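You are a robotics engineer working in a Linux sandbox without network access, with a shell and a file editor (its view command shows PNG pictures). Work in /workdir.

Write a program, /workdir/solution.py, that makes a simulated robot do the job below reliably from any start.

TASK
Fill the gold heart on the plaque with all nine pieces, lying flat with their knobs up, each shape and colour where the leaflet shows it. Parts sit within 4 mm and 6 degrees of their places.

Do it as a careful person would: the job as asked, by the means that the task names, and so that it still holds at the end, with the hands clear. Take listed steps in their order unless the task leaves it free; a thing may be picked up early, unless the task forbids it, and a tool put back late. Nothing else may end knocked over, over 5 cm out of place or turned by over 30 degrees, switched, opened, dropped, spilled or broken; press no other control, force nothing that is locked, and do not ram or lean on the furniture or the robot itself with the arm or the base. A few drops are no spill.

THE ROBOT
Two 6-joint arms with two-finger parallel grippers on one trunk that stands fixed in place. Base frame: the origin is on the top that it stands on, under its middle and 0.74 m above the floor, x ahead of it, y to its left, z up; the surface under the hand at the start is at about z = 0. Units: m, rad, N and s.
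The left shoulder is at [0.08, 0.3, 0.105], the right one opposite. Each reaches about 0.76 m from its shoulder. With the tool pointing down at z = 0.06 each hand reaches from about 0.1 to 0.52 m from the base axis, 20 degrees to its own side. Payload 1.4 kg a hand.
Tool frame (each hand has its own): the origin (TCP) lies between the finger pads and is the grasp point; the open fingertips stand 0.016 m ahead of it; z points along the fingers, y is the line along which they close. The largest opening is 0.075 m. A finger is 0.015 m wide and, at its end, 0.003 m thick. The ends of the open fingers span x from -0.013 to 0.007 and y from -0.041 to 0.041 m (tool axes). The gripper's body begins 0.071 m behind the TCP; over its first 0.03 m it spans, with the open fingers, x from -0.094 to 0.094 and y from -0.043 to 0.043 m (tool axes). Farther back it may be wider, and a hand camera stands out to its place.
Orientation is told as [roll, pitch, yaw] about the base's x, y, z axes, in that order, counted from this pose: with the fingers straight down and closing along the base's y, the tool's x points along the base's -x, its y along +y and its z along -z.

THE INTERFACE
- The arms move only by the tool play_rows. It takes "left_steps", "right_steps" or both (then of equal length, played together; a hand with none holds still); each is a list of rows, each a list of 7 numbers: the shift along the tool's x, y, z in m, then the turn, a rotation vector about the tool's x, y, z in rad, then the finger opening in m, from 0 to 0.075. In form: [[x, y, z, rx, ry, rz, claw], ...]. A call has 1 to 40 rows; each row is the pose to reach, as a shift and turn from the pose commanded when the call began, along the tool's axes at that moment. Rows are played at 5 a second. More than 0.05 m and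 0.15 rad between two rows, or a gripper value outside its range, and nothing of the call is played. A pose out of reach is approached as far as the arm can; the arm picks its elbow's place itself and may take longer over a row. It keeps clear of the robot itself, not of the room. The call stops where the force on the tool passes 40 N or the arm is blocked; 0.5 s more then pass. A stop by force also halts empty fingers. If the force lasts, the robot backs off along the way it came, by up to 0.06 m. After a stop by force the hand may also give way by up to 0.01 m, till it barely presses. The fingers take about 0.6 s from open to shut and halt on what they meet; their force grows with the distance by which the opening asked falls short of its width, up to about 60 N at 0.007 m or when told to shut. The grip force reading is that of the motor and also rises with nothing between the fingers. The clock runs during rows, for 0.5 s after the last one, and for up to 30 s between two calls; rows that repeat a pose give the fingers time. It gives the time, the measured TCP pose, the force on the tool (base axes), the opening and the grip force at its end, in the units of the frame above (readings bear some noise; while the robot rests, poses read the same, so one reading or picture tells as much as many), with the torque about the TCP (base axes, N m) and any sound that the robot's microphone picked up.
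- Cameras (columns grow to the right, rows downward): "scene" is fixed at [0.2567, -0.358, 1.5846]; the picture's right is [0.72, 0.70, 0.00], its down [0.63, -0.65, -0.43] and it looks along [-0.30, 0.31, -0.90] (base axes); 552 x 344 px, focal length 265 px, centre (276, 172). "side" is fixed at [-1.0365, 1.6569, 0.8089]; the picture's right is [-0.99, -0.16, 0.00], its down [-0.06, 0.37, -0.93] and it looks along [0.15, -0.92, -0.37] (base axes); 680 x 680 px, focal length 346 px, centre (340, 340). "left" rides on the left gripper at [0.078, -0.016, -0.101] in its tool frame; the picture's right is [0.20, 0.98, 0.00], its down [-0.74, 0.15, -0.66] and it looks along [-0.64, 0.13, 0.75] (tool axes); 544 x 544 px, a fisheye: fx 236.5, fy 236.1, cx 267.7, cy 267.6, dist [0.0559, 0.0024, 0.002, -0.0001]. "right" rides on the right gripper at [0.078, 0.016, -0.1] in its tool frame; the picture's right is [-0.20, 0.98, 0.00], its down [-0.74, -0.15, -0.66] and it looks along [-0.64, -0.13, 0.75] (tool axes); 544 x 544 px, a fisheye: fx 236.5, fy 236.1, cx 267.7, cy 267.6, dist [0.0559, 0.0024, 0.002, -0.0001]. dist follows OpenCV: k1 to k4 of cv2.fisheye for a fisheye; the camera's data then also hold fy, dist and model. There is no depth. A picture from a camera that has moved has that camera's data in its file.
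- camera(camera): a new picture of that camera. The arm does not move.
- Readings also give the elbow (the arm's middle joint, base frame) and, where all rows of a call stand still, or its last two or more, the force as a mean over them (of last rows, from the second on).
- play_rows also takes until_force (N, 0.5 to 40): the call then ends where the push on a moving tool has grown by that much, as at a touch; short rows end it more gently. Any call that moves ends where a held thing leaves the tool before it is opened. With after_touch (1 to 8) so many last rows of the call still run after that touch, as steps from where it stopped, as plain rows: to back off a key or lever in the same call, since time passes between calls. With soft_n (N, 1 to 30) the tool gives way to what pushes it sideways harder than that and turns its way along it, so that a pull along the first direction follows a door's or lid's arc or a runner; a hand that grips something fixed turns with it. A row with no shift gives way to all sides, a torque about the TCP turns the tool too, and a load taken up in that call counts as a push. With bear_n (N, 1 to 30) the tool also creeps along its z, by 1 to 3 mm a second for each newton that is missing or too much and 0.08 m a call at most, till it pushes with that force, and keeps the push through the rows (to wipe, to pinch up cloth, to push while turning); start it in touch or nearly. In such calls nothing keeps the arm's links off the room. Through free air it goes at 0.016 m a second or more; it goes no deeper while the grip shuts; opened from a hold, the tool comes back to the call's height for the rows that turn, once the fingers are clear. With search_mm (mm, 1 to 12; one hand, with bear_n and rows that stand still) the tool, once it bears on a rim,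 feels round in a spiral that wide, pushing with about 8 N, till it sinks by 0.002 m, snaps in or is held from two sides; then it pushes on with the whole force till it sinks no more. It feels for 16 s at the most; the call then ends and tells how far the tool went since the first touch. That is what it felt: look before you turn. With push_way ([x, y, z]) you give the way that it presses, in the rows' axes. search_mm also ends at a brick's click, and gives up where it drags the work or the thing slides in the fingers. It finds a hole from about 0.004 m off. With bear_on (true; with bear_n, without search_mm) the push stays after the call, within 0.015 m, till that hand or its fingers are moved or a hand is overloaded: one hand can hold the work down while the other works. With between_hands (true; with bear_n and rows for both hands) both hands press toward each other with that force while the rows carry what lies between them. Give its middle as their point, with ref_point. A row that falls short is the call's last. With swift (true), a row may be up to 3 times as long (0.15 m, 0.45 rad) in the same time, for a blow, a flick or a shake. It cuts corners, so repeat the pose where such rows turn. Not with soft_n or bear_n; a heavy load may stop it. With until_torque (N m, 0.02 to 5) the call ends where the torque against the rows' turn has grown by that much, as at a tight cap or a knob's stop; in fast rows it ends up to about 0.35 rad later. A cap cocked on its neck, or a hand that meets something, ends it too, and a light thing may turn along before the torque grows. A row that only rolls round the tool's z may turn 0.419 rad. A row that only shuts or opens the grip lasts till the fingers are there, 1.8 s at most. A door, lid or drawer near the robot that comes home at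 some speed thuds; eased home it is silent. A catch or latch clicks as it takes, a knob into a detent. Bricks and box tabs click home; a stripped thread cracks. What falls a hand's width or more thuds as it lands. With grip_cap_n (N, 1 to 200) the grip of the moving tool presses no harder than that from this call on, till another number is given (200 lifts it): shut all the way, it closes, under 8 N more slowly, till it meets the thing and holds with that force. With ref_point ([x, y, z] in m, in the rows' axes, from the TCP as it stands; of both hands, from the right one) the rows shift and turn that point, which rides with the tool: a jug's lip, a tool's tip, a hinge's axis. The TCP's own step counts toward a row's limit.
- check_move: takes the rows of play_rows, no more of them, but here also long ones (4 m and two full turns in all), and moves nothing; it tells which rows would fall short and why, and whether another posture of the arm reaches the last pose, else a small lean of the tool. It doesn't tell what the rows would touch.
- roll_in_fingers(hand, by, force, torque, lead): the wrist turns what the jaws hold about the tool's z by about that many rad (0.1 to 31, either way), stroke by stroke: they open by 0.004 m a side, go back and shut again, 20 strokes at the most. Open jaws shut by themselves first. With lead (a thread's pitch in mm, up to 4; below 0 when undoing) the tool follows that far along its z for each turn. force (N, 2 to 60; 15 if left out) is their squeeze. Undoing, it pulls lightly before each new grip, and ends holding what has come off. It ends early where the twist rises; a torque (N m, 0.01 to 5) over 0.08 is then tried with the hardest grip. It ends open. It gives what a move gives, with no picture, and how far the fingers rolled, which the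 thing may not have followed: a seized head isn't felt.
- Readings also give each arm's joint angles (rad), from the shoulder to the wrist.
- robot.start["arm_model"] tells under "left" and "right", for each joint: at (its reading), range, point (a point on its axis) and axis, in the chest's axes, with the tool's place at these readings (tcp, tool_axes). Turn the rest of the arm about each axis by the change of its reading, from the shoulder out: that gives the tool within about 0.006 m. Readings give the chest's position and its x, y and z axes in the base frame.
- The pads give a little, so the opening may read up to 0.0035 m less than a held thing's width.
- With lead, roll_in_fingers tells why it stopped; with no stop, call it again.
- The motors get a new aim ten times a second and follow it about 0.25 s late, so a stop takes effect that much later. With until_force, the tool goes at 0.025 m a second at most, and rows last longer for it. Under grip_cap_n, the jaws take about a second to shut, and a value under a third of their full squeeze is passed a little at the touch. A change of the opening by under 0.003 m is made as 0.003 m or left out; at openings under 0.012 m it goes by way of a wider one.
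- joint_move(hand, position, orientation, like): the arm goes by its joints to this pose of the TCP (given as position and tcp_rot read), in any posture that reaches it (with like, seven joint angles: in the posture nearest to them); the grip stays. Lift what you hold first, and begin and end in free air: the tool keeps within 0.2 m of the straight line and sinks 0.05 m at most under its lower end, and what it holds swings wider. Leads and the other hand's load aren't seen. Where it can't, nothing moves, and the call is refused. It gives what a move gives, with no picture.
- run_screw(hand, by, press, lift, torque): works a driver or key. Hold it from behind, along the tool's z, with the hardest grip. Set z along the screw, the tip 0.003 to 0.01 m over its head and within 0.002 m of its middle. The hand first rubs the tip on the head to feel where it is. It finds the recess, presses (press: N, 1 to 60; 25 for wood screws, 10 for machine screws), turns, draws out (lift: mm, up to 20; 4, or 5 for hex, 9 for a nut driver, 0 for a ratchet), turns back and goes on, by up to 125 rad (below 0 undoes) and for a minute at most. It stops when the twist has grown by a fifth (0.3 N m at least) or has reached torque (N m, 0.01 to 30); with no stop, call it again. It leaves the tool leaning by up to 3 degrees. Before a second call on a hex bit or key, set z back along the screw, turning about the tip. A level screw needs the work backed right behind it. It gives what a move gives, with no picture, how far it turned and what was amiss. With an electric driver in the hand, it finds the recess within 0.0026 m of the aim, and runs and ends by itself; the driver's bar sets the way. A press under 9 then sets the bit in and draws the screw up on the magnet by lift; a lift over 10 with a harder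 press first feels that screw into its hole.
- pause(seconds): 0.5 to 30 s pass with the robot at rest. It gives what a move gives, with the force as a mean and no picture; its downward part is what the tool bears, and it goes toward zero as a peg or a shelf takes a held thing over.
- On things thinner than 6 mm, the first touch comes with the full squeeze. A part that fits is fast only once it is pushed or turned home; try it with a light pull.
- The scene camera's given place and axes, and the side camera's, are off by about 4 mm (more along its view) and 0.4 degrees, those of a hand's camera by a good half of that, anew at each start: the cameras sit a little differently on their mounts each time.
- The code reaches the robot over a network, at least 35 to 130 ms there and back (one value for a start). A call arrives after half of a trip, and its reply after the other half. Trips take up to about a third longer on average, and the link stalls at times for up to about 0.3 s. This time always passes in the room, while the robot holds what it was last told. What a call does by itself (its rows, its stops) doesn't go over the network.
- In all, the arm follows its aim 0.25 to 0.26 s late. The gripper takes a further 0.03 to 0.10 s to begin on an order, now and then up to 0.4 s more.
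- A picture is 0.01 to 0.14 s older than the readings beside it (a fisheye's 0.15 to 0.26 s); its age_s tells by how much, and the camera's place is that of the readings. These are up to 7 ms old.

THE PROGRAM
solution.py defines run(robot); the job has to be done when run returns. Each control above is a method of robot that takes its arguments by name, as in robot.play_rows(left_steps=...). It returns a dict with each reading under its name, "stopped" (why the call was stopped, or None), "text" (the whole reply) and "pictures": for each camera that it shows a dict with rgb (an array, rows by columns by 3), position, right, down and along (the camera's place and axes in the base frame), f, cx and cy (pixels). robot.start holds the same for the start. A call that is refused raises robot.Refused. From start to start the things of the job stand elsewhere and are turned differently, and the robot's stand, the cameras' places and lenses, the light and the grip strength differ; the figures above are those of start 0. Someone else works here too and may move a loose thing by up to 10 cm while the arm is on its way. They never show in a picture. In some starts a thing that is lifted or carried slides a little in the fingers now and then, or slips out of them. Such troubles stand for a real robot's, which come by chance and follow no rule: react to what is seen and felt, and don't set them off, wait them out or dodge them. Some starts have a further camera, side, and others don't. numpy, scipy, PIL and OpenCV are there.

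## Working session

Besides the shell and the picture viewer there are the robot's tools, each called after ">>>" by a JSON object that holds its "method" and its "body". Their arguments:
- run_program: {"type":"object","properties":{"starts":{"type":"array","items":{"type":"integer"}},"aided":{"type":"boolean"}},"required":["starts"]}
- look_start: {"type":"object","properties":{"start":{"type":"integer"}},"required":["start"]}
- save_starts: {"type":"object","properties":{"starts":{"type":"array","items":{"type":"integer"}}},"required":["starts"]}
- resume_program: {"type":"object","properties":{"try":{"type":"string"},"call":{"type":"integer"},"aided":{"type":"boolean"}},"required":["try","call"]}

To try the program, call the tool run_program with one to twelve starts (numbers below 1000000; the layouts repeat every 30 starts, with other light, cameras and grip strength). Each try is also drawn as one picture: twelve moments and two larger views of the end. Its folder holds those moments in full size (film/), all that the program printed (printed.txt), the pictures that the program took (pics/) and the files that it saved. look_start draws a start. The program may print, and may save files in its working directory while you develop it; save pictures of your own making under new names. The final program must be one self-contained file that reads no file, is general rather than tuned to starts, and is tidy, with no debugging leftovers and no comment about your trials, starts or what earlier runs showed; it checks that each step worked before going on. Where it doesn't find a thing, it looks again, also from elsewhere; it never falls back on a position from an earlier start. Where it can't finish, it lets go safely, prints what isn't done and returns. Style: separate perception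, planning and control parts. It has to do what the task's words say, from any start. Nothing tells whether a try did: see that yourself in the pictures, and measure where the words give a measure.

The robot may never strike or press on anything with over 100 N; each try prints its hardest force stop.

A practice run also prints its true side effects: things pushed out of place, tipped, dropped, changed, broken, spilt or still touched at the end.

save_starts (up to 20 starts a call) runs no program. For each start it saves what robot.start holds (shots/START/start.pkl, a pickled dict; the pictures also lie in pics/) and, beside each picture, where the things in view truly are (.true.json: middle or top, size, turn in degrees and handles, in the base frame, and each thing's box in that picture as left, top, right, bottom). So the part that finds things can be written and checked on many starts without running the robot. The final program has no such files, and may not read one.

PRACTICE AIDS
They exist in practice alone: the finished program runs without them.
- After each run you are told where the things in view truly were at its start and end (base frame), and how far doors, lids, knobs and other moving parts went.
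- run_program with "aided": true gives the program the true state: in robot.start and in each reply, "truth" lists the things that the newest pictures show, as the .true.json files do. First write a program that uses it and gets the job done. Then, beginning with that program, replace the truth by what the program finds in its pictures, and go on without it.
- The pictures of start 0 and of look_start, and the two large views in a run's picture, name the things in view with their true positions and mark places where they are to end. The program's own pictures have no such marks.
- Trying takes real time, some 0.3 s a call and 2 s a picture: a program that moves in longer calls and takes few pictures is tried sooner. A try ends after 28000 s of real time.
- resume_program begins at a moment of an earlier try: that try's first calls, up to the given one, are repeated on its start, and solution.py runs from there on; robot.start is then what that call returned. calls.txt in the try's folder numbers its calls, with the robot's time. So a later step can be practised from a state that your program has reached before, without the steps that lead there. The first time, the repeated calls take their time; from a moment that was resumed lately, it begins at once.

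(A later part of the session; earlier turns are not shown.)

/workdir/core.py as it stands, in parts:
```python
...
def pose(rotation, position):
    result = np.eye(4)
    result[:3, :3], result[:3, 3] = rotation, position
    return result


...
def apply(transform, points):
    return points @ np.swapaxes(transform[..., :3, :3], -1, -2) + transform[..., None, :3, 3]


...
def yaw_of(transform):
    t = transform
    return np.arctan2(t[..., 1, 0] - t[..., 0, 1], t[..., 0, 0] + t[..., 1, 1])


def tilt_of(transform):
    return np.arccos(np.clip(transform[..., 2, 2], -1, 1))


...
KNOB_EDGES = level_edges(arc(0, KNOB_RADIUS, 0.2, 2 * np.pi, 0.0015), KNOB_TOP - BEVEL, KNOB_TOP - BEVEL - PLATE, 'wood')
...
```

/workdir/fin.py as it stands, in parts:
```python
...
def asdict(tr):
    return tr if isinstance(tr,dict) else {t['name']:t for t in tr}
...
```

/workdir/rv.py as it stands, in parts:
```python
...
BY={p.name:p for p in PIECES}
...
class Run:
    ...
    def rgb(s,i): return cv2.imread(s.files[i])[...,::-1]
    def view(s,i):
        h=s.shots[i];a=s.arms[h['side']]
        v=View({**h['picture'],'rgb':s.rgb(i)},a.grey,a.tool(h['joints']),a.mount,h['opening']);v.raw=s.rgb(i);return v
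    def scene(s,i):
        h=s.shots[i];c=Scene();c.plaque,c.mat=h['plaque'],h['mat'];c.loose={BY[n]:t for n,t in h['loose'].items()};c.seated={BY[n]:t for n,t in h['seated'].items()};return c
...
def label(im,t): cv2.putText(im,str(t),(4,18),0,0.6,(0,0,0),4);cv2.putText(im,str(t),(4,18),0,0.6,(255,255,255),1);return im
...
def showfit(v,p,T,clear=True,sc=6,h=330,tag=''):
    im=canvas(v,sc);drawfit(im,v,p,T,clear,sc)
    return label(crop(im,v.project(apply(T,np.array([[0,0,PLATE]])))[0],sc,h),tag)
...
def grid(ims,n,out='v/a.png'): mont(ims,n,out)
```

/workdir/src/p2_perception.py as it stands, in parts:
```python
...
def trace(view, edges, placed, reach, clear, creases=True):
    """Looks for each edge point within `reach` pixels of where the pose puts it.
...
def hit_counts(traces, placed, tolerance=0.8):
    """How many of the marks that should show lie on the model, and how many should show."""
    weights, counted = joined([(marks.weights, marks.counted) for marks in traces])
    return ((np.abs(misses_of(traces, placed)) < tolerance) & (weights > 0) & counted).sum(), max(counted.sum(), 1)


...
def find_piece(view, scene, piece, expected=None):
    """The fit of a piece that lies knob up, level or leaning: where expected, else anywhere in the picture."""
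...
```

View /workdir/v/a.png

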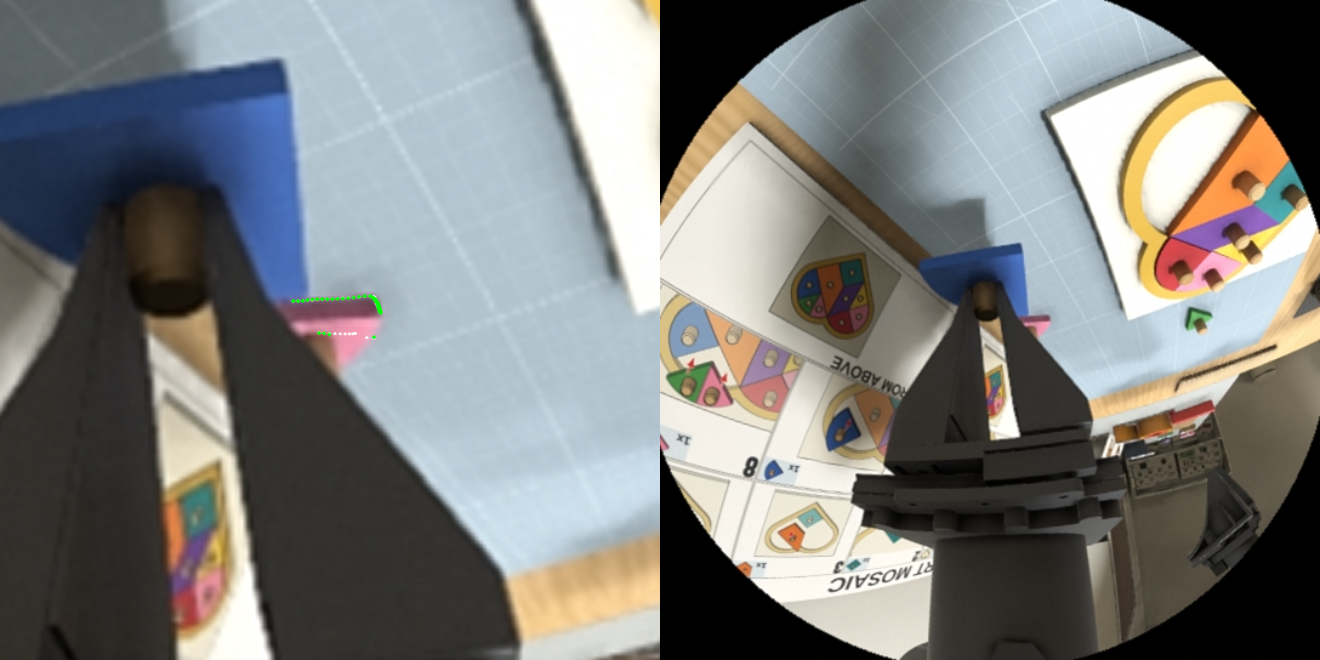

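>>> {"method": "run_program", "body": {"starts": [10,60,62,63,65,67,73,76,77,78,82,86], "aided": true}}

```text
start 10: the program ran to its end; ended at 585 s after 265 calls; force stops 0; side effects: none; picture: runs/020_start10/film.png
truly, at the start (base frame, m): heart plaque middle [0.289, 0.094, 0.019], turned -90.0 degrees; teal square piece middle [0.247, 0.479, 0.02], turned -144.0 degrees; orange long piece middle [0.301, -0.213, 0.021], turned -148.0 degrees; purple slanted piece middle [0.376, 0.466, 0.021], turned 93.0 degrees; yellow triangle piece middle [0.157, -0.09, 0.019], turned -68.0 degrees; red quarter piece middle [0.467, 0.141, 0.021], turned -98.0 degrees; pink quarter piece middle [0.235, 0.323, 0.021], turned 73.0 degrees; blue quarter piece middle [0.445, 0.313, 0.021], turned -62.0 degrees; green wedge piece middle [0.349, 0.308, 0.021], turned 15.0 degrees; pink wedge piece middle [0.437, 0.009, 0.021], turned 122.0 degrees; heart mosaic project board middle [0.334, 0.094, 0.005], turned -90.0 degrees; heart mosaic leaflet middle [0.624, 0.094, 0.133], turned -91.0 degrees; cardboard base middle [0.229, 0.574, 0.005], turned 89.0 degrees; desk caddy project board middle [0.322, 0.094, -0.28], turned -90.0 degrees
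truly, at the end (base frame, m): heart plaque middle [0.289, 0.094, 0.019], turned -90.0 degrees; teal square piece middle [0.247, 0.094, 0.034], turned 90.0 degrees; orange long piece middle [0.297, 0.061, 0.034], turned -90.0 degrees; purple slanted piece middle [0.298, 0.111, 0.034], turned 90.0 degrees; yellow triangle piece middle [0.154, -0.091, 0.016], turned -53.0 degrees; red quarter piece middle [0.338, 0.128, 0.034], turned -90.0 degrees; pink quarter piece middle [0.314, 0.151, 0.034], turned -89.0 degrees; blue quarter piece middle [0.314, 0.036, 0.034], turned -90.0 degrees; green wedge piece middle [0.338, 0.044, 0.034], turned -90.0 degrees; pink wedge piece middle [0.339, 0.079, 0.034], turned -90.0 degrees; cardboard base middle [0.229, 0.574, 0.005], turned 89.0 degrees; heart mosaic project board middle [0.334, 0.094, 0.005], turned -90.0 degrees; heart mosaic leaflet middle [0.624, 0.094, 0.133], turned -91.0 degrees
[102 p39 227s] SETBACK the yellow triangle needs another grasp
[104 p40 236s] SETBACK the yellow triangle needs another grasp
[109 p42 252s] SETBACK the yellow triangle is not under the hand
[112 p43 257s] SETBACK no hand can take the yellow triangle
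[114 p44 261s] SETBACK no hand can take the yellow triangle
[118 p46 277s] SETBACK no hand can take the yellow triangle
[120 p47 282s] SETBACK no hand can take the yellow triangle
[124 p49 298s] SETBACK the yellow triangle needs another grasp
[124 p49 298s] SETBACK no hand can take the yellow triangle
[128 p51 311s] SETBACK no hand can take the yellow triangle
[130 p52 315s] SETBACK no hand can take the yellow triangle
[132 p53 319s] SETBACK no hand can take the yellow triangle
[136 p55 334s] SETBACK no hand can take the yellow triangle
[138 p56 339s] SETBACK no hand can take the yellow triangle
Not in place: yellow triangle

start 60: the program ran to its end; ended at 540 s after 268 calls; force stops 0; side effects: none; picture: runs/020_start60/film.png
truly, at the start (base frame, m): heart plaque middle [0.417, 0.102, 0.019], turned 81.0 degrees; teal square piece middle [0.232, 0.359, 0.021], turned 157.0 degrees; orange long piece middle [0.49, -0.208, 0.021], turned -137.0 degrees; purple slanted piece middle [0.475, 0.405, 0.021], turned 16.0 degrees; yellow triangle piece middle [0.263, 0.239, 0.021], turned 1.0 degrees; red quarter piece middle [0.425, -0.081, 0.021], turned 138.0 degrees; pink quarter piece middle [0.22, 0.019, 0.021], turned 7.0 degrees; blue quarter piece middle [0.442, 0.276, 0.021], turned -144.0 degrees; green wedge piece middle [0.366, 0.305, 0.021], turned 15.0 degrees; pink wedge piece middle [0.502, -0.072, 0.021], turned 90.0 degrees; heart mosaic project board middle [0.379, 0.094, 0.005], turned -91.0 degrees; cardboard base middle [0.429, 0.594, 0.005], turned 97.0 degrees; heart mosaic leaflet middle [0.669, 0.094, 0.133], turned -90.0 degrees; desk caddy project board middle [0.372, 0.094, -0.28], turned -90.0 degrees
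truly, at the end (base frame, m): heart plaque middle [0.417, 0.102, 0.019], turned 81.0 degrees; teal square piece middle [0.459, 0.095, 0.034], turned 81.0 degrees; orange long piece middle [0.414, 0.136, 0.034], turned 82.0 degrees; purple slanted piece middle [0.406, 0.086, 0.034], turned -98.0 degrees; yellow triangle piece middle [0.417, 0.05, 0.034], turned 81.0 degrees; red quarter piece middle [0.363, 0.076, 0.034], turned 82.0 degrees; pink quarter piece middle [0.383, 0.049, 0.034], turned 81.0 degrees; blue quarter piece middle [0.401, 0.162, 0.034], turned 83.0 degrees; green wedge piece middle [0.375, 0.158, 0.034], turned 81.0 degrees; pink wedge piece middle [0.371, 0.125, 0.034], turned 81.0 degrees; cardboard base middle [0.429, 0.594, 0.005], turned 97.0 degrees; heart mosaic project board middle [0.379, 0.094, 0.005], turned -91.0 degrees
All nine pieces lie in the heart.

start 62: the program ran to its end; ended at 583 s after 292 calls; force stops 0; side effects: none; picture: runs/020_start62/film.png
truly, at the start (base frame, m): heart plaque middle [0.412, 0.145, 0.019], turned -90.0 degrees; teal square piece middle [0.203, 0.458, 0.02], turned -64.0 degrees; orange long piece middle [0.351, -0.196, 0.021], turned 94.0 degrees; purple slanted piece middle [0.37, 0.498, 0.021], turned 123.0 degrees; yellow triangle piece middle [0.234, -0.067, 0.021], turned 40.0 degrees; red quarter piece middle [0.384, -0.038, 0.021], turned 9.0 degrees; pink quarter piece middle [0.228, 0.355, 0.021], turned -46.0 degrees; blue quarter piece middle [0.497, 0.324, 0.021], turned -89.0 degrees; green wedge piece middle [0.387, 0.312, 0.021], turned -8.0 degrees; pink wedge piece middle [0.534, -0.031, 0.021], turned 164.0 degrees; heart mosaic project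 board middle [0.381, 0.156, 0.005], turned -89.0 degrees; heart mosaic leaflet middle [0.669, 0.144, 0.133], turned -90.0 degrees; cardboard base middle [0.444, 0.644, 0.005], turned 74.0 degrees; desk caddy project board middle [0.372, 0.144, -0.28], turned -90.0 degrees
truly, at the end (base frame, m): heart plaque middle [0.411, 0.145, 0.019], turned -90.0 degrees; teal square piece middle [0.369, 0.144, 0.034], turned -90.0 degrees; orange long piece middle [0.42, 0.111, 0.034], turned -90.0 degrees; purple slanted piece middle [0.42, 0.162, 0.034], turned 90.0 degrees; yellow triangle piece middle [0.403, 0.195, 0.034], turned -90.0 degrees; red quarter piece middle [0.462, 0.178, 0.034], turned -89.0 degrees; pink quarter piece middle [0.436, 0.202, 0.034], turned -89.0 degrees; blue quarter piece middle [0.438, 0.086, 0.034], turned -90.0 degrees; green wedge piece middle [0.462, 0.094, 0.034], turned -91.0 degrees; pink wedge piece middle [0.462, 0.129, 0.034], turned -89.0 degrees; heart mosaic project board middle [0.381, 0.156, 0.005], turned -89.0 degrees; cardboard base middle [0.444, 0.644, 0.005], turned 74.0 degrees; heart mosaic leaflet middle [0.669, 0.144, 0.133], turned -90.0 degrees
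[188 p69 388s] NOT SEATED 0
All nine pieces lie in the heart.

start 63: the program ran to its end; ended at 502 s after 254 calls; force stops 0; side effects: none; picture: runs/020_start63/film.png
truly, at the start (base frame, m): heart plaque middle [0.289, 0.094, 0.019], turned -90.0 degrees; teal square piece middle [0.175, 0.446, 0.021], turned 145.0 degrees; orange long piece middle [0.423, -0.192, 0.021], turned 89.0 degrees; purple slanted piece middle [0.32, 0.441, 0.021], turned -63.0 degrees; red quarter piece middle [0.289, -0.087, 0.021], turned -102.0 degrees; pink quarter piece middle [0.213, 0.291, 0.021], turned 118.0 degrees; blue quarter piece middle [0.469, 0.128, 0.021], turned 174.0 degrees; green wedge piece middle [0.348, 0.243, 0.021], turned 59.0 degrees; pink wedge piece middle [0.47, -0.061, 0.021], turned -156.0 degrees; heart mosaic project board middle [0.334, 0.094, 0.005], turned -90.0 degrees; heart mosaic leaflet middle [0.619, 0.094, 0.133], turned -90.0 degrees; cardboard base middle [0.196, 0.594, 0.005], turned 107.0 degrees; desk caddy project board middle [0.322, 0.094, -0.28], turned -90.0 degrees
truly, at the end (base frame, m): heart plaque middle [0.289, 0.094, 0.019], turned -90.0 degrees; teal square piece middle [0.247, 0.094, 0.034], turned 90.0 degrees; orange long piece middle [0.297, 0.061, 0.034], turned -90.0 degrees; purple slanted piece middle [0.297, 0.111, 0.034], turned -90.0 degrees; yellow triangle piece middle [0.28, 0.144, 0.034], turned -90.0 degrees; red quarter piece middle [0.338, 0.128, 0.034], turned -90.0 degrees; pink quarter piece middle [0.314, 0.151, 0.034], turned -90.0 degrees; blue quarter piece middle [0.314, 0.037, 0.034], turned -90.0 degrees; green wedge piece middle [0.34, 0.043,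 0.034], turned -90.0 degrees; pink wedge piece middle [0.339, 0.079, 0.034], turned -90.0 degrees; cardboard base middle [0.196, 0.594, 0.005], turned 107.0 degrees; heart mosaic project board middle [0.334, 0.094, 0.005], turned -90.0 degrees; heart mosaic leaflet middle [0.619, 0.094, 0.133], turned -90.0 degrees
[231 p85 455s] SETBACK the green wedge needs another grasp
All nine pieces lie in the heart.

start 65: the program ran to its end; ended at 533 s after 269 calls; force stops 0; side effects: none; picture: runs/020_start65/film.png
truly, at the start (base frame, m): heart plaque middle [0.287, 0.058, 0.019], turned -89.0 degrees; teal square piece middle [0.232, 0.378, 0.021], turned 81.0 degrees; orange long piece middle [0.291, -0.246, 0.021], turned 115.0 degrees; purple slanted piece middle [0.377, 0.437, 0.022], turned 11.0 degrees; yellow triangle piece middle [0.237, -0.095, 0.021], turned 125.0 degrees; red quarter piece middle [0.372, -0.11, 0.021], turned -106.0 degrees; pink quarter piece middle [0.227, 0.231, 0.021], turned 5.0 degrees; blue quarter piece middle [0.458, 0.148, 0.021], turned 135.0 degrees; green wedge piece middle [0.437, 0.261, 0.021], turned 164.0 degrees; pink wedge piece middle [0.455, -0.038, 0.021], turned 161.0 degrees; heart mosaic project board middle [0.332, 0.059, 0.005], turned -89.0 degrees; cardboard base middle [0.285, 0.534, 0.005], turned 91.0 degrees; heart mosaic leaflet middle [0.628, 0.04, 0.133], turned -90.0 degrees
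truly, at the end (base frame, m): heart plaque middle [0.287, 0.058, 0.019], turned -89.0 degrees; teal square piece middle [0.245, 0.058, 0.034], turned 1.0 degrees; orange long piece middle [0.295, 0.025, 0.034], turned -89.0 degrees; purple slanted piece middle [0.295, 0.075, 0.034], turned -89.0 degrees; yellow triangle piece middle [0.277, 0.108, 0.034], turned -89.0 degrees; red quarter piece middle [0.336, 0.093, 0.034], turned -90.0 degrees; pink quarter piece middle [0.311, 0.116, 0.034], turned -89.0 degrees; blue quarter piece middle [0.313, 0.001, 0.034], turned -90.0 degrees; green wedge piece middle [0.338, 0.006, 0.034], turned -90.0 degrees; pink wedge piece middle [0.337, 0.044, 0.034], turned -90.0 degrees; cardboard base middle [0.285, 0.534, 0.005], turned 91.0 degrees; heart mosaic project board middle [0.332, 0.059, 0.005], turned -89.0 degrees; heart mosaic leaflet middle [0.628, 0.04, 0.133], turned -90.0 degrees
[53 p22 130s] SETBACK the orange long piece needs another grasp
All nine pieces lie in the heart.

start 67: the program ran to its end; ended at 506 s after 261 calls; force stops 0; side effects: none; picture: runs/020_start67/film.png
truly, at the start (base frame, m): heart plaque middle [0.289, 0.044, 0.019], turned -90.0 degrees; teal square piece middle [0.236, 0.373, 0.021], turned -121.0 degrees; orange long piece middle [0.328, -0.279, 0.021], turned 155.0 degrees; purple slanted piece middle [0.358, 0.427, 0.022], turned 170.0 degrees; yellow triangle piece middle [0.242, -0.149, 0.021], turned -20.0 degrees; red quarter piece middle [0.452, -0.007, 0.021], turned -156.0 degrees; pink quarter piece middle [0.16, 0.201, 0.02], turned -71.0 degrees; blue quarter piece middle [0.458, 0.263, 0.021], turned -51.0 degrees; green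 wedge piece middle [0.35, 0.245, 0.021], turned 175.0 degrees; pink wedge piece middle [0.347, -0.117, 0.021], turned 5.0 degrees; cardboard base middle [0.292, 0.519, 0.005], turned 90.0 degrees; heart mosaic project board middle [0.334, 0.044, 0.005], turned -90.0 degrees; heart mosaic leaflet middle [0.619, 0.044, 0.133], turned -90.0 degrees; keepsake album project board middle [0.322, 0.044, -0.136], turned -90.0 degrees; green paper tube middle [0.322, -0.256, -0.244], turned -90.0 degrees; short divider middle [0.312, 0.304, -0.263], turned -90.0 degrees
truly, at the end (base frame, m): heart plaque middle [0.289, 0.044, 0.019], turned -90.0 degrees; teal square piece middle [0.247, 0.044, 0.034], turned 180.0 degrees; orange long piece middle [0.297, 0.011, 0.034], turned -90.0 degrees; purple slanted piece middle [0.297, 0.061, 0.034], turned 90.0 degrees; yellow triangle piece middle [0.281, 0.094, 0.034], turned -90.0 degrees; red quarter piece middle [0.34, 0.078, 0.034], turned -89.0 degrees; pink quarter piece middle [0.314, 0.102, 0.034], turned -90.0 degrees; blue quarter piece middle [0.315, -0.015, 0.034], turned -91.0 degrees; green wedge piece middle [0.34, -0.009, 0.034], turned -91.0 degrees; pink wedge piece middle [0.339, 0.029, 0.034], turned -90.0 degrees; cardboard base middle [0.292, 0.519, 0.005], turned 90.0 degrees; heart mosaic project board middle [0.334, 0.044, 0.005], turned -90.0 degrees
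All nine pieces lie in the heart.

start 73: the program ran to its end; ended at 780 s after 387 calls; force stops 0; side effects: none; picture: runs/020_start73/film.png
truly, at the start (base frame, m): heart plaque middle [0.339, -0.056, 0.019], turned -90.0 degrees; teal square piece middle [0.21, 0.18, 0.02], turned 91.0 degrees; orange long piece middle [0.366, -0.425, 0.021], turned -3.0 degrees; purple slanted piece middle [0.498, 0.212, 0.021], turned -83.0 degrees; yellow triangle piece middle [0.222, -0.235, 0.021], turned -49.0 degrees; red quarter piece middle [0.39, -0.238, 0.021], turned -60.0 degrees; pink quarter piece middle [0.295, 0.167, 0.021], turned 164.0 degrees; blue quarter piece middle [0.42, 0.139, 0.021], turned 74.0 degrees; green wedge piece middle [0.494, 0.032, 0.021], turned 90.0 degrees; pink wedge piece middle [0.493, -0.045, 0.021], turned -51.0 degrees; cardboard base middle [0.306, 0.433, 0.005], turned 77.0 degrees; heart mosaic project board middle [0.384, -0.056, 0.005], turned -90.0 degrees; heart mosaic leaflet middle [0.676, -0.08, 0.133], turned -90.0 degrees
truly, at the end (base frame, m): heart plaque middle [0.339, -0.056, 0.019], turned -90.0 degrees; teal square piece middle [0.297, -0.056, 0.034], turned 90.0 degrees; orange long piece middle [0.348, -0.089, 0.034], turned -89.0 degrees; purple slanted piece middle [0.348, -0.038, 0.034], turned -89.0 degrees; yellow triangle piece middle [0.331, -0.006, 0.034], turned -89.0 degrees; red quarter piece middle [0.388, -0.021, 0.034], turned -89.0 degrees; pink quarter piece middle [0.364, 0.002, 0.034], turned -88.0 degrees; blue quarter piece middle [0.365, -0.114, 0.034], turned -90.0 degrees; green wedge piece middle [0.391, -0.106, 0.034], turned -90.0 degrees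; pink wedge piece middle [0.389, -0.071, 0.034], turned -90.0 degrees; cardboard base middle [0.306, 0.433, 0.005], turned 77.0 degrees; heart mosaic project board middle [0.384, -0.056, 0.005], turned -90.0 degrees; red tape gun middle [0.401, 0.738, 0.029], turned 10.0 degrees
[28 p13 86s] SETBACK the teal square needs another grasp
[130 p50 286s] NOT SEATED 0
[141 p54 306s] NOT SEATED 1
[154 p59 328s] NOT SEATED 2
[164 p62 344s] NOT SEATED 3
[175 p66 364s] NOT SEATED 4
[176 p66 366s] SETBACK the yellow triangle does not go in
[281 p102 568s] NOT SEATED 0
[302 p108 606s] NOT SEATED 1
All nine pieces lie in the heart.

start 76: the program ran to its end; ended at 597 s after 309 calls; force stops 0; side effects: none; picture: runs/020_start76/film.png
truly, at the start (base frame, m): heart plaque middle [0.287, 0.036, 0.019], turned -91.0 degrees; teal square piece middle [0.224, 0.282, 0.021], turned -123.0 degrees; orange long piece middle [0.412, -0.298, 0.021], turned 68.0 degrees; purple slanted piece middle [0.398, 0.353, 0.021], turned 108.0 degrees; red quarter piece middle [0.347, -0.153, 0.021], turned -16.0 degrees; pink quarter piece middle [0.235, 0.183, 0.021], turned 82.0 degrees; blue quarter piece middle [0.447, 0.135, 0.021], turned 22.0 degrees; green wedge piece middle [0.344, 0.245, 0.021], turned 34.0 degrees; pink wedge piece middle [0.476, -0.092, 0.021], turned -56.0 degrees; cardboard base middle [0.266, 0.505, 0.005], turned 89.0 degrees; heart mosaic project board middle [0.332, 0.035, 0.005], turned -91.0 degrees; heart mosaic leaflet middle [0.624, 0.02, 0.133], turned -89.0 degrees
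truly, at the end (base frame, m): heart plaque middle [0.287, 0.036, 0.019], turned -91.0 degrees; teal square piece middle [0.245, 0.036, 0.034], turned 179.0 degrees; orange long piece middle [0.295, 0.002, 0.034], turned -90.0 degrees; purple slanted piece middle [0.297, 0.053, 0.034], turned 91.0 degrees; yellow triangle piece middle [0.279, 0.086, 0.034], turned -89.0 degrees; red quarter piece middle [0.337, 0.07, 0.034], turned -89.0 degrees; pink quarter piece middle [0.312, 0.094, 0.034], turned -89.0 degrees; blue quarter piece middle [0.311, -0.023, 0.034], turned -91.0 degrees; green wedge piece middle [0.337, -0.017, 0.034], turned -90.0 degrees; pink wedge piece middle [0.337, 0.02, 0.034], turned -90.0 degrees; cardboard base middle [0.266, 0.505, 0.005], turned 89.0 degrees; heart mosaic project board middle [0.332, 0.035, 0.005], turned -91.0 degrees
[28 p13 84s] SETBACK the teal square needs another grasp
[38 p17 102s] STOPPED time_s: 102.3 | left_position: [0.2451, 0.0363, 0.0704] | left_tcp_rot: [0.134, -0.07, -1.
[38 p17 102s] SETBACK left arm: stopped in row 10 (left hand): the held thing left the tool; the commanded pose 
[139 p50 279s] SETBACK the yellow triangle needs another grasp
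[155 p57 308s] NOT SEATED 0
All nine pieces lie in the heart.

start 77: the program ran to its end; ended at 618 s after 309 calls; force stops 0; side effects: none; picture: runs/020_start77/film.png
truly, at the start (base frame, m): heart plaque middle [0.435, -0.011, 0.019], turned 178.0 degrees; teal square piece middle [0.202, 0.282, 0.021], turned -177.0 degrees; orange long piece middle [0.481, -0.268, 0.021], turned -13.0 degrees; purple slanted piece middle [0.437, 0.351, 0.021], turned -66.0 degrees; yellow triangle piece middle [0.222, -0.21, 0.021], turned 107.0 degrees; red quarter piece middle [0.357, -0.192, 0.021], turned 66.0 degrees; pink quarter piece middle [0.221, 0.17, 0.021], turned 109.0 degrees; blue quarter piece middle [0.474, 0.179, 0.021], turned -39.0 degrees; green wedge piece middle [0.373, 0.143, 0.021], turned 120.0 degrees; pink wedge piece middle [0.503, -0.169, 0.021], turned -137.0 degrees; cardboard base middle [0.32, 0.486, 0.005], turned 106.0 degrees; heart mosaic project board middle [0.375, -0.011, 0.005], turned -89.0 degrees; heart mosaic leaflet middle [0.669, -0.006, 0.133], turned -90.0 degrees
truly, at the end (base frame, m): heart plaque middle [0.435, -0.011, 0.019], turned 178.0 degrees; teal square piece middle [0.436, 0.031, 0.034], turned -92.0 degrees; orange long piece middle [0.402, -0.019, 0.034], turned -180.0 degrees; purple slanted piece middle [0.452, -0.02, 0.034], turned 180.0 degrees; yellow triangle piece middle [0.486, -0.005, 0.034], turned 180.0 degrees; red quarter piece middle [0.468, -0.062, 0.034], turned 180.0 degrees; pink quarter piece middle [0.493, -0.039, 0.034], turned 179.0 degrees; blue quarter piece middle [0.376, -0.035, 0.034], turned 179.0 degrees; green wedge piece middle [0.385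, -0.06, 0.034], turned 178.0 degrees; pink wedge piece middle [0.419, -0.06, 0.034], turned 179.0 degrees; cardboard base middle [0.32, 0.486, 0.005], turned 106.0 degrees; heart mosaic project board middle [0.375, -0.011, 0.005], turned -89.0 degrees
[104 p40 239s] SETBACK the yellow triangle needs another grasp
[143 p56 307s] NOT CONFIRMED yellow triangle
All nine pieces lie in the heart.

start 78: the program ran to its end; ended at 540 s after 259 calls; force stops 0; side effects: none; picture: runs/020_start78/film.png
truly, at the start (base frame, m): heart plaque middle [0.289, -0.006, 0.019], turned -90.0 degrees; teal square piece middle [0.175, 0.261, 0.021], turned -7.0 degrees; orange long piece middle [0.3, -0.294, 0.021], turned 105.0 degrees; purple slanted piece middle [0.384, 0.336, 0.021], turned -25.0 degrees; yellow triangle piece middle [0.211, -0.178, 0.021], turned -160.0 degrees; red quarter piece middle [0.445, -0.116, 0.021], turned 177.0 degrees; pink quarter piece middle [0.182, 0.167, 0.021], turned -38.0 degrees; blue quarter piece middle [0.33, 0.186, 0.021], turned -115.0 degrees; green wedge piece middle [0.44, 0.022, 0.021], turned -24.0 degrees; pink wedge piece middle [0.347, -0.206, 0.021], turned -6.0 degrees; cardboard base middle [0.284, 0.497, 0.005], turned 86.0 degrees; heart mosaic project board middle [0.334, -0.006, 0.005], turned -90.0 degrees; heart mosaic leaflet middle [0.624, -0.012, 0.133], turned -89.0 degrees
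truly, at the end (base frame, m): heart plaque middle [0.289, -0.006, 0.019], turned -90.0 degrees; teal square piece middle [0.247, -0.006, 0.034], turned 0.0 degrees; orange long piece middle [0.297, -0.04, 0.034], turned -90.0 degrees; purple slanted piece middle [0.297, 0.011, 0.034], turned -90.0 degrees; yellow triangle piece middle [0.28, 0.044, 0.034], turned -90.0 degrees; red quarter piece middle [0.339, 0.029, 0.034], turned -90.0 degrees; pink quarter piece middle [0.314, 0.051, 0.034], turned -90.0 degrees; blue quarter piece middle [0.314, -0.065, 0.034], turned -93.0 degrees; green wedge piece middle [0.339, -0.059, 0.034], turned -91.0 degrees; pink wedge piece middle [0.339, -0.021, 0.034], turned -90.0 degrees; cardboard base middle [0.284, 0.497, 0.005], turned 86.0 degrees; heart mosaic project board middle [0.334, -0.006, 0.005], turned -90.0 degrees
All nine pieces lie in the heart.

start 82: the program ran to its end; ended at 1647 s after 943 calls; force stops 0; side effects: none; picture: runs/020_start82/film.png
truly, at the start (base frame, m): heart plaque middle [0.289, -0.056, 0.019], turned -90.0 degrees; teal square piece middle [0.296, 0.261, 0.021], turned -70.0 degrees; orange long piece middle [0.437, -0.39, 0.021], turned -179.0 degrees; purple slanted piece middle [0.421, 0.252, 0.021], turned -143.0 degrees; yellow triangle piece middle [0.219, -0.358, 0.021], turned 42.0 degrees; red quarter piece middle [0.439, -0.035, 0.021], turned 84.0 degrees; blue quarter piece middle [0.449, 0.069, 0.021], turned 76.0 degrees; green wedge piece middle [0.354, 0.16, 0.021], turned 111.0 degrees; pink wedge piece middle [0.431, -0.207, 0.021], turned 40.0 degrees; cardboard base middle [0.267, 0.438, 0.005], turned 80.0 degrees; heart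 mosaic project board middle [0.334, -0.056, 0.005], turned -90.0 degrees; heart mosaic leaflet middle [0.619, -0.039, 0.133], turned -90.0 degrees
truly, at the end (base frame, m): heart plaque middle [0.289, -0.057, 0.019], turned -90.0 degrees; teal square piece middle [0.247, -0.057, 0.034], turned -179.0 degrees; orange long piece middle [0.298, -0.09, 0.034], turned -89.0 degrees; purple slanted piece middle [0.299, -0.04, 0.034], turned 91.0 degrees; yellow triangle piece middle [0.28, -0.006, 0.034], turned -89.0 degrees; red quarter piece middle [0.34, -0.022, 0.034], turned -90.0 degrees; pink quarter piece middle [0.316, 0.002, 0.034], turned -91.0 degrees; blue quarter piece middle [0.315, -0.115, 0.034], turned -90.0 degrees; green wedge piece middle [0.34, -0.106, 0.034], turned -90.0 degrees; pink wedge piece middle [0.339, -0.072, 0.034], turned -91.0 degrees; cardboard base middle [0.267, 0.438, 0.005], turned 80.0 degrees; heart mosaic project board middle [0.334, -0.056, 0.005], turned -90.0 degrees; red tape gun middle [0.351, 0.738, 0.029], turned 10.0 degrees
[198 p71 417s] NOT SEATED 0
[212 p75 437s] NOT SEATED 1
[223 p79 460s] NOT SEATED 2
[231 p81 472s] NOT SEATED 3
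[244 p85 490s] NOT SEATED 4
[245 p85 492s] SETBACK the blue quarter does not go in
[268 p92 546s] NOT SEATED 0
[278 p95 560s] NOT SEATED 1
[290 p99 581s] NOT SEATED 2
[300 p102 596s] NOT SEATED 3
[310 p105 610s] NOT SEATED 4
[311 p105 611s] SETBACK the blue quarter does not go in
[333 p112 655s] NOT SEATED 0
[343 p115 668s] NOT SEATED 1
[355 p119 690s] NOT SEATED 2
[365 p122 704s] NOT SEATED 3
[375 p125 718s] NOT SEATED 4
[376 p125 719s] SETBACK the blue quarter does not go in
[398 p132 755s] NOT SEATED 0
[408 p135 769s] NOT SEATED 1
[419 p139 788s] NOT SEATED 2
[430 p142 804s] NOT SEATED 3
[440 p145 818s] NOT SEATED 4
[441 p145 820s] SETBACK the blue quarter does not go in
[461 p151 850s] NOT SEATED 0
[471 p154 863s] NOT SEATED 1
[482 p158 883s] NOT SEATED 2
[492 p161 897s] NOT SEATED 3
[502 p164 910s] NOT SEATED 4
[503 p164 912s] SETBACK the blue quarter does not go in
[525 p171 946s] NOT SEATED 0
[535 p174 959s] NOT SEATED 1
[547 p178 980s] NOT SEATED 2
[559 p181 998s] NOT SEATED 3
[569 p184 1012s] NOT SEATED 4
[570 p184 1014s] SETBACK the blue quarter does not go in
[592 p191 1051s] NOT SEATED 0
[602 p194 1065s] NOT SEATED 1
[614 p198 1086s] NOT SEATED 2
[624 p201 1100s] NOT SEATED 3
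[634 p204 1114s] NOT SEATED 4
[635 p204 1116s] SETBACK the blue quarter does not go in
[657 p211 1150s] NOT SEATED 0
[668 p214 1165s] NOT SEATED 1
[679 p218 1185s] NOT SEATED 2
[689 p221 1199s] NOT SEATED 3
[699 p224 1213s] NOT SEATED 4
[700 p224 1214s] SETBACK the blue quarter does not go in
[722 p231 1253s] NOT SEATED 0
[732 p234 1266s] NOT SEATED 1
[744 p238 1288s] NOT SEATED 2
[754 p241 1302s] NOT SEATED 3
[764 p244 1316s] NOT SEATED 4
[765 p244 1318s] SETBACK the blue quarter does not go in
[789 p252 1359s] NOT SEATED 0
[820 p264 1412s] NOT CONFIRMED yellow triangle
[820 p264 1412s] NOT CONFIRMED pink quarter
[840 p272 1455s] NOT SEATED 0
All nine pieces lie in the heart.

start 86: the program ran to its end; ended at 525 s after 268 calls; force stops 0; side effects: none; picture: runs/020_start86/film.png
truly, at the start (base frame, m): heart plaque middle [0.366, 0.156, 0.019], turned -6.0 degrees; teal square piece middle [0.212, 0.506, 0.021], turned -173.0 degrees; orange long piece middle [0.354, -0.22, 0.021], turned -59.0 degrees; purple slanted piece middle [0.405, 0.529, 0.02], turned 0.0 degrees; red quarter piece middle [0.34, -0.038, 0.021], turned -60.0 degrees; pink quarter piece middle [0.193, 0.333, 0.021], turned 152.0 degrees; blue quarter piece middle [0.462, 0.349, 0.021], turned 125.0 degrees; green wedge piece middle [0.378, 0.308, 0.021], turned -179.0 degrees; pink wedge piece middle [0.437, -0.04, 0.021], turned -155.0 degrees; heart mosaic project board middle [0.334, 0.144, 0.005], turned -90.0 degrees; heart mosaic leaflet middle [0.618, 0.122, 0.133], turned -90.0 degrees; cardboard base middle [0.361, 0.641, 0.005], turned 92.0 degrees; green paper tube middle [0.322, -0.156, -0.244], turned -90.0 degrees; caddy shell middle [0.362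, 0.144, -0.261], turned -90.0 degrees; desk caddy project board middle [0.322, 0.144, -0.28], turned -90.0 degrees; purple paper tube middle [0.322, -0.046, -0.244], turned -90.0 degrees
truly, at the end (base frame, m): heart plaque middle [0.366, 0.156, 0.019], turned -6.0 degrees; teal square piece middle [0.362, 0.114, 0.034], turned 84.0 degrees; orange long piece middle [0.4, 0.161, 0.034], turned -6.0 degrees; purple slanted piece middle [0.35, 0.166, 0.034], turned -6.0 degrees; yellow triangle piece middle [0.315, 0.152, 0.034], turned -6.0 degrees; red quarter piece middle [0.337, 0.208, 0.034], turned -6.0 degrees; pink quarter piece middle [0.311, 0.187, 0.034], turned -6.0 degrees; blue quarter piece middle [0.427, 0.176, 0.034], turned -6.0 degrees; green wedge piece middle [0.422, 0.202, 0.034], turned -5.0 degrees; pink wedge piece middle [0.387, 0.205, 0.034], turned -6.0 degrees; heart mosaic project board middle [0.334, 0.144, 0.005], turned -90.0 degrees; cardboard base middle [0.361, 0.641, 0.005], turned 92.0 degrees; heart mosaic leaflet middle [0.618, 0.122, 0.133], turned -90.0 degrees
All nine pieces lie in the heart.
```

```bash
cd /workdir; python3 fin.py 020 | awk '/runs/{printf "\n%s",$1;next}{for(i=1;i<=NF;i++) if($i=="mid") printf " %s/%s",$(i+1),$(i+3)}'; echo; grep -n "yellow" -A6 runs/020_start10/notes.txt | cut -c1-150 | head -60; cat > q.py <<'E'
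from rv import *
from fin import truth_pose, asdict
r=Run('020_start10');p=BY['yellow triangle']
for i in range(34,56):
    h=r.shots[i];t=asdict(h['truth']).get('yellow triangle piece');L=h['loose'].get(p.name)
    print(i,h['side'],t and (np.array(t['centre'])*1e3,t['yaw'],t['tilt']),L is not None and (L[:3,3]*1e3,np.degrees(yaw_of(L)).round(),np.degrees(tilt_of(L)).round()))
grid([label(cv2.resize(r.rgb(i)[...,::-1],(544,544)),i) for i in (38,39,40,41,42,48)],3)
E
python3 q.py
```

```text
runs/020_start10 0.9/0.0 1.9/0.0 0.9/0.0 268.3/37.0 2.1/1.0 1.9/0.0 1.8/0.0 2.3/0.0 2.2/0.0
runs/020_start60 1.6/-0.0 1.6/1.0 1.6/1.0 1.1/-0.0 1.6/-0.0 1.6/1.0 2.1/2.0 2.5/-0.0 2.3/-0.0
runs/020_start62 1.4/0.0 0.7/0.0 0.9/0.0 1.2/0.0 2.1/1.0 0.9/1.0 1.0/0.0 1.0/1.0 0.2/-1.0
runs/020_start63 0.9/0.0 1.9/0.0 1.9/0.0 2.1/0.0 2.1/0.0 1.9/0.0 2.1/0.0 2.3/0.0 0.2/0.0
runs/020_start65 1.2/-0.0 2.4/0.0 1.6/0.0 2.1/0.0 1.9/0.0 1.3/-1.0 1.9/-1.0 2.5/-1.0 2.2/-1.0
runs/020_start67 0.9/-0.0 1.9/0.0 1.9/0.0 1.2/0.0 1.8/0.0 0.1/1.0 1.3/-1.0 2.3/0.0 2.2/-1.0
runs/020_start73 0.9/0.0 1.1/1.0 1.3/1.0 1.2/1.0 1.8/2.0 2.2/1.0 0.8/0.0 2.3/0.0 1.3/0.0
runs/020_start76 1.2/-0.0 1.1/1.0 0.3/2.0 2.0/2.0 2.9/2.0 1.8/2.0 1.9/0.0 2.1/1.0 1.3/1.0
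runs/020_start77 1.1/0.0 1.3/2.0 1.5/2.0 0.7/2.0 1.3/1.0 1.3/2.0 0.8/1.0 3.1/1.0 2.6/-0.0
runs/020_start78 0.9/0.0 1.7/0.0 1.9/0.0 2.1/0.0 2.1/0.0 1.4/0.0 2.1/-3.0 2.3/0.0 2.4/-1.0
runs/020_start82 0.9/1.0 1.1/1.0 0.2/1.0 1.9/1.0 1.0/-1.0 1.1/0.0 0.8/0.0 2.3/-1.0 1.8/0.0
runs/020_start86 1.2/0.0 1.3/-0.0 1.6/-0.0 2.3/-0.0 1.7/-0.0 2.2/-0.0 0.8/-0.0 1.3/-0.0 0.6/1.0
48:[100 p38 220s] ===== yellow triangle left spot None cost 7.18
49-[102 p39 227s] pick change [   6.8   -9.8    8.9 -382.  -127.1   90.7] 0.78 0.74
50:[102 p39 227s] SETBACK the yellow triangle needs another grasp
51:[102 p39 227s] ===== yellow triangle left spot None cost 4.53
52-[104 p40 236s] pick change [ -0.8   5.7 -10.9 352.1 123.1 -91.2] 0.82 0.8
53:[104 p40 236s] SETBACK the yellow triangle needs another grasp
54:[104 p40 236s] ===== yellow triangle right spot [209.  -69.2] cost 7.29
55-[107 p41 248s] pick change [-6.8  4.5 -5.2 15.9 21.3 -0.8] 0.88 0.93
56-[109 p42 252s] 0.17 0.11
57:[109 p42 252s] SETBACK the yellow triangle is not under the hand
58:[112 p43 257s] SETBACK no hand can take the yellow triangle
59:[114 p44 261s] SETBACK no hand can take the yellow triangle
60:[118 p46 277s] SETBACK no hand can take the yellow triangle
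61:[120 p47 282s] SETBACK no hand can take the yellow triangle
62:[122 p48 288s] ===== yellow triangle right spot [209.  -69.2] cost 8.43
63-[124 p49 298s] pick change [  10.5   -1.1   13.   393.8 -327.7 -324. ] 0.64 0.62
64:[124 p49 298s] SETBACK the yellow triangle needs another grasp
65:[124 p49 298s] SETBACK no hand can take the yellow triangle
66:[128 p51 311s] SETBACK no hand can take the yellow triangle
67:[130 p52 315s] SETBACK no hand can take the yellow triangle
68:[132 p53 319s] SETBACK no hand can take the yellow triangle
69:[136 p55 334s] SETBACK no hand can take the yellow triangle
70:[138 p56 339s] SETBACK no hand can take the yellow triangle
71-[138 p56 339s] ===== pink quarter left spot None cost 0.66
72-[141 p57 350s] pick change [ 0.1 -0.8  1.9  0.   0.   0.9] 1.0 1.0
73-[143 p58 354s] grasp miss [-0.4 -0.2  0.1] 0.98 0.72
74-[146 p59 358s]       held 0.84 0.62 0.98 [ 0.2 -0.3  0.1  2.  -3.6 -6.2] 0.46
75-[148 p60 366s]       held 0.97 0.71 False False False
76-[150 p61 369s]       held 0.94 0.68 False False False
34 left (array([157., -90.,  19.]), -67.0, 21) (array([172.9, -88.6,  13.5]), np.float64(-67.0), np.float64(22.0))
35 left (array([157., -90.,  19.]), -67.0, 21) (array([172.9, -88.6,  13.5]), np.float64(-67.0), np.float64(22.0))
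36 left (array([157., -90.,  19.]), -67.0, 21) (array([172.9, -88.6,  13.5]), np.float64(-67.0), np.float64(22.0))
37 left (array([157., -90.,  19.]), -67.0, 21) (array([172.9, -88.6,  13.5]), np.float64(-67.0), np.float64(22.0))
38 left (array([157., -90.,  19.]), -67.0, 21) (array([172.9, -88.6,  13.5]), np.float64(-67.0), np.float64(22.0))
39 left (array([157., -90.,  19.]), -67.0, 21) (array([163.6, -98.6,  19.5]), np.float64(-65.0), np.float64(17.0))
40 right (array([157., -90.,  19.]), -67.0, 21) (array([169.4, -98.5,   8.6]), np.float64(-67.0), np.float64(21.0))
41 right (array([153., -90.,  15.]), -69.0, 61) (array([172.7, -90.6,   4. ]), np.float64(-67.0), np.float64(21.0))
42 right (array([154., -91.,  16.]), -55.0, 45) False
43 right (array([154., -91.,  16.]), -55.0, 45) False
44 right (array([154., -91.,  16.]), -55.0, 45) False
45 right (array([154., -91.,  16.]), -55.0, 45) False
46 right (array([154., -91.,  16.]), -55.0, 45) False
47 right (array([154., -91.,  16.]), -55.0, 45) False
48 right (array([154., -91.,  16.]), -55.0, 45) (array([166.2, -86.2,  -2.9]), np.float64(-30.0), np.float64(16.0))
49 right (array([154., -91.,  16.]), -55.0, 45) False
50 right (array([154., -91.,  16.]), -55.0, 45) False
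51 right (array([154., -91.,  16.]), -55.0, 45) False
52 right (array([154., -91.,  16.]), -55.0, 45) False
53 right (array([154., -91.,  16.]), -55.0, 45) False
54 right (array([154., -91.,  16.]), -55.0, 45) False
55 right (array([154., -91.,  16.]), -55.0, 45) False
```

View /workdir/v/a.png

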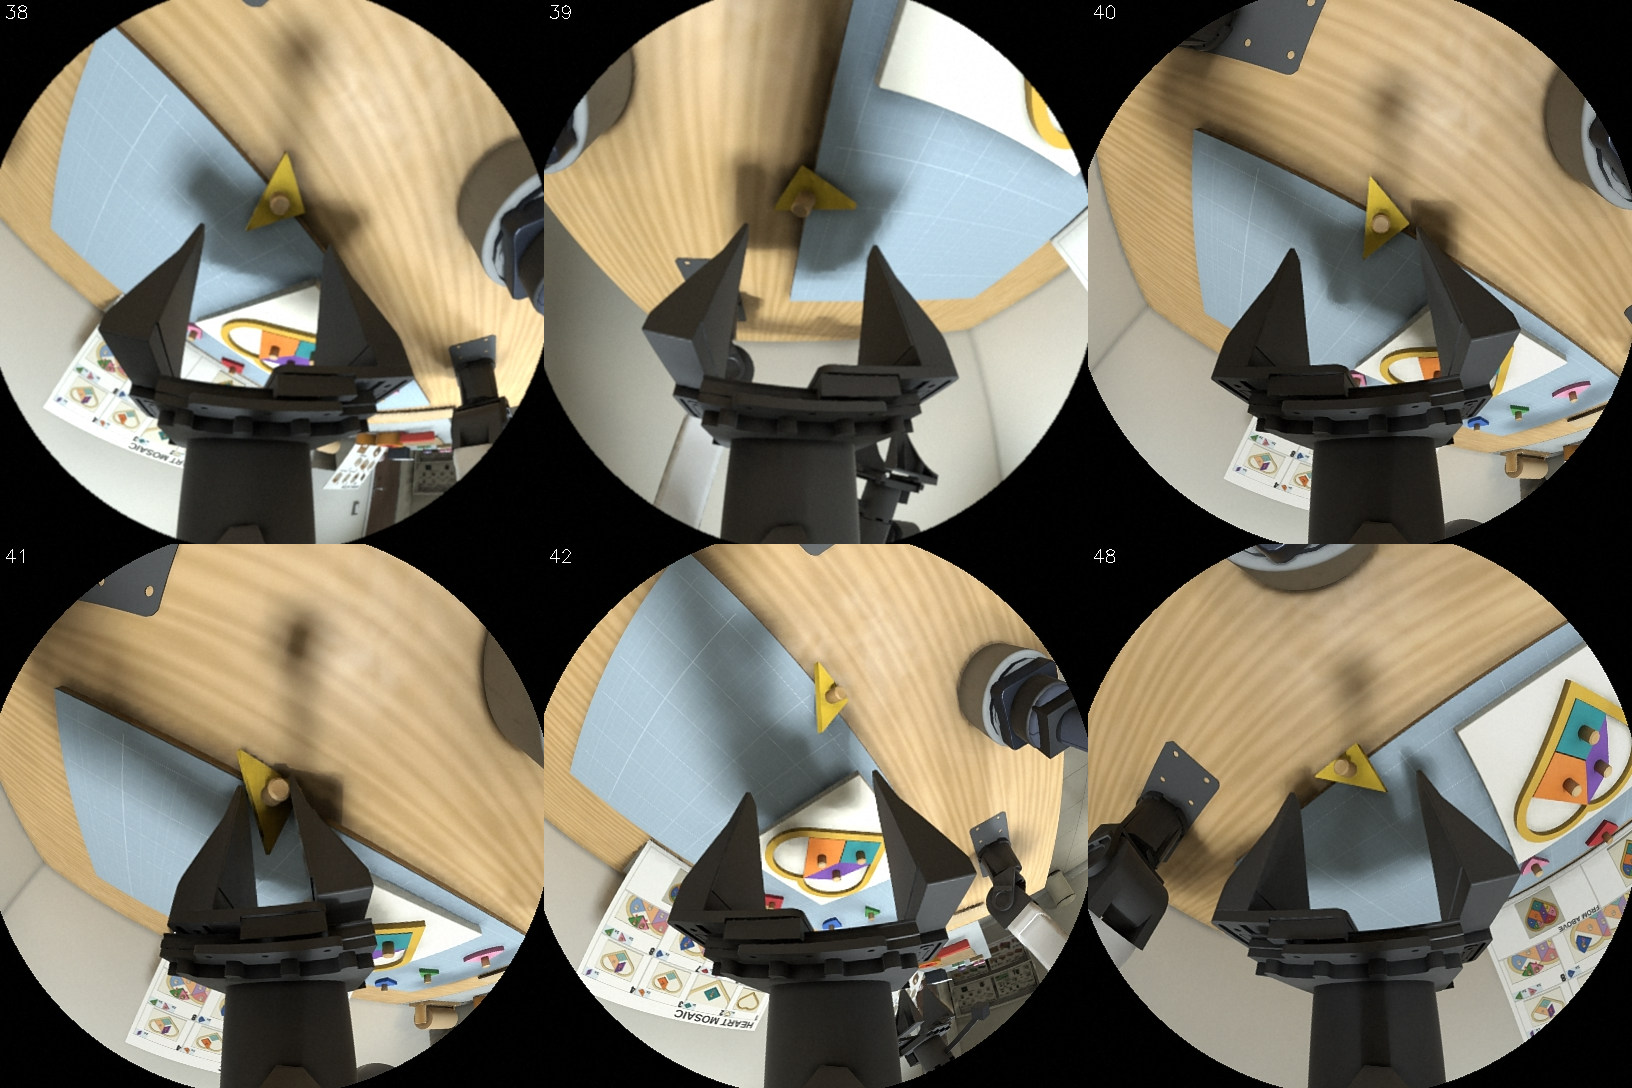

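```bash
cd /workdir; cat > q.py <<'E'
from rv import *
from fin import truth_pose, asdict
r=Run('020_start10');p=BY['yellow triangle']
ims=[]
for i in (38,39,40,42,47,48):
    v=r.view(i);sc=r.scene(i);f=find_piece(v,sc,p,sc.loose.get(p))
    if f:
        k=hit_counts([trace(v,KNOB_EDGES,f.pose,2,True,False)],f.pose)
        print(i,f.quality,f.seen,k,f.pose[:3,3]*1e3,'axis',f.pose[:3,2]*100,'low',apply(f.pose,p.body)[:,2].min()*1e3)
        ims.append(showfit(v,p,f.pose,True,6,270,i))
print(sc.mat)
grid(ims,3)
E
python3 q.py
```

```text
38 0.7769380510706515 0.7375 (np.int64(9), np.int64(26)) [163.6 -98.6  19.5] axis [-8.9 28.4 95.5] low 12.91830982174335
39 0.8179847084331849 0.8 (np.int64(14), np.int64(26)) [169.4 -98.5   8.6] axis [-35.7   2.8  93.4] low -0.19297408367572114
40 0.8832706766917293 0.925 (np.int64(24), np.int64(26)) [172.7 -90.6   4. ] axis [-36.3   0.2  93.2] low -5.442703869893428
42 0.9264725435447414 0.8375 (np.int64(20), np.int64(26)) [171.9 -92.3  12.4] axis [-68.8   2.8  72.5] low 1.207638687091575
47 0.6387182910547397 0.65 (np.int64(8), np.int64(26)) [166.2 -86.2  -2.9] axis [-25.   11.4  96.2] low -8.961765174165246
48 0.6352506352506352 0.625 (np.int64(23), np.int64(26)) [171.1 -90.7  12.4] axis [-68.4   0.1  73. ] low 1.2165092957076973
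[0.3 0.1]
```

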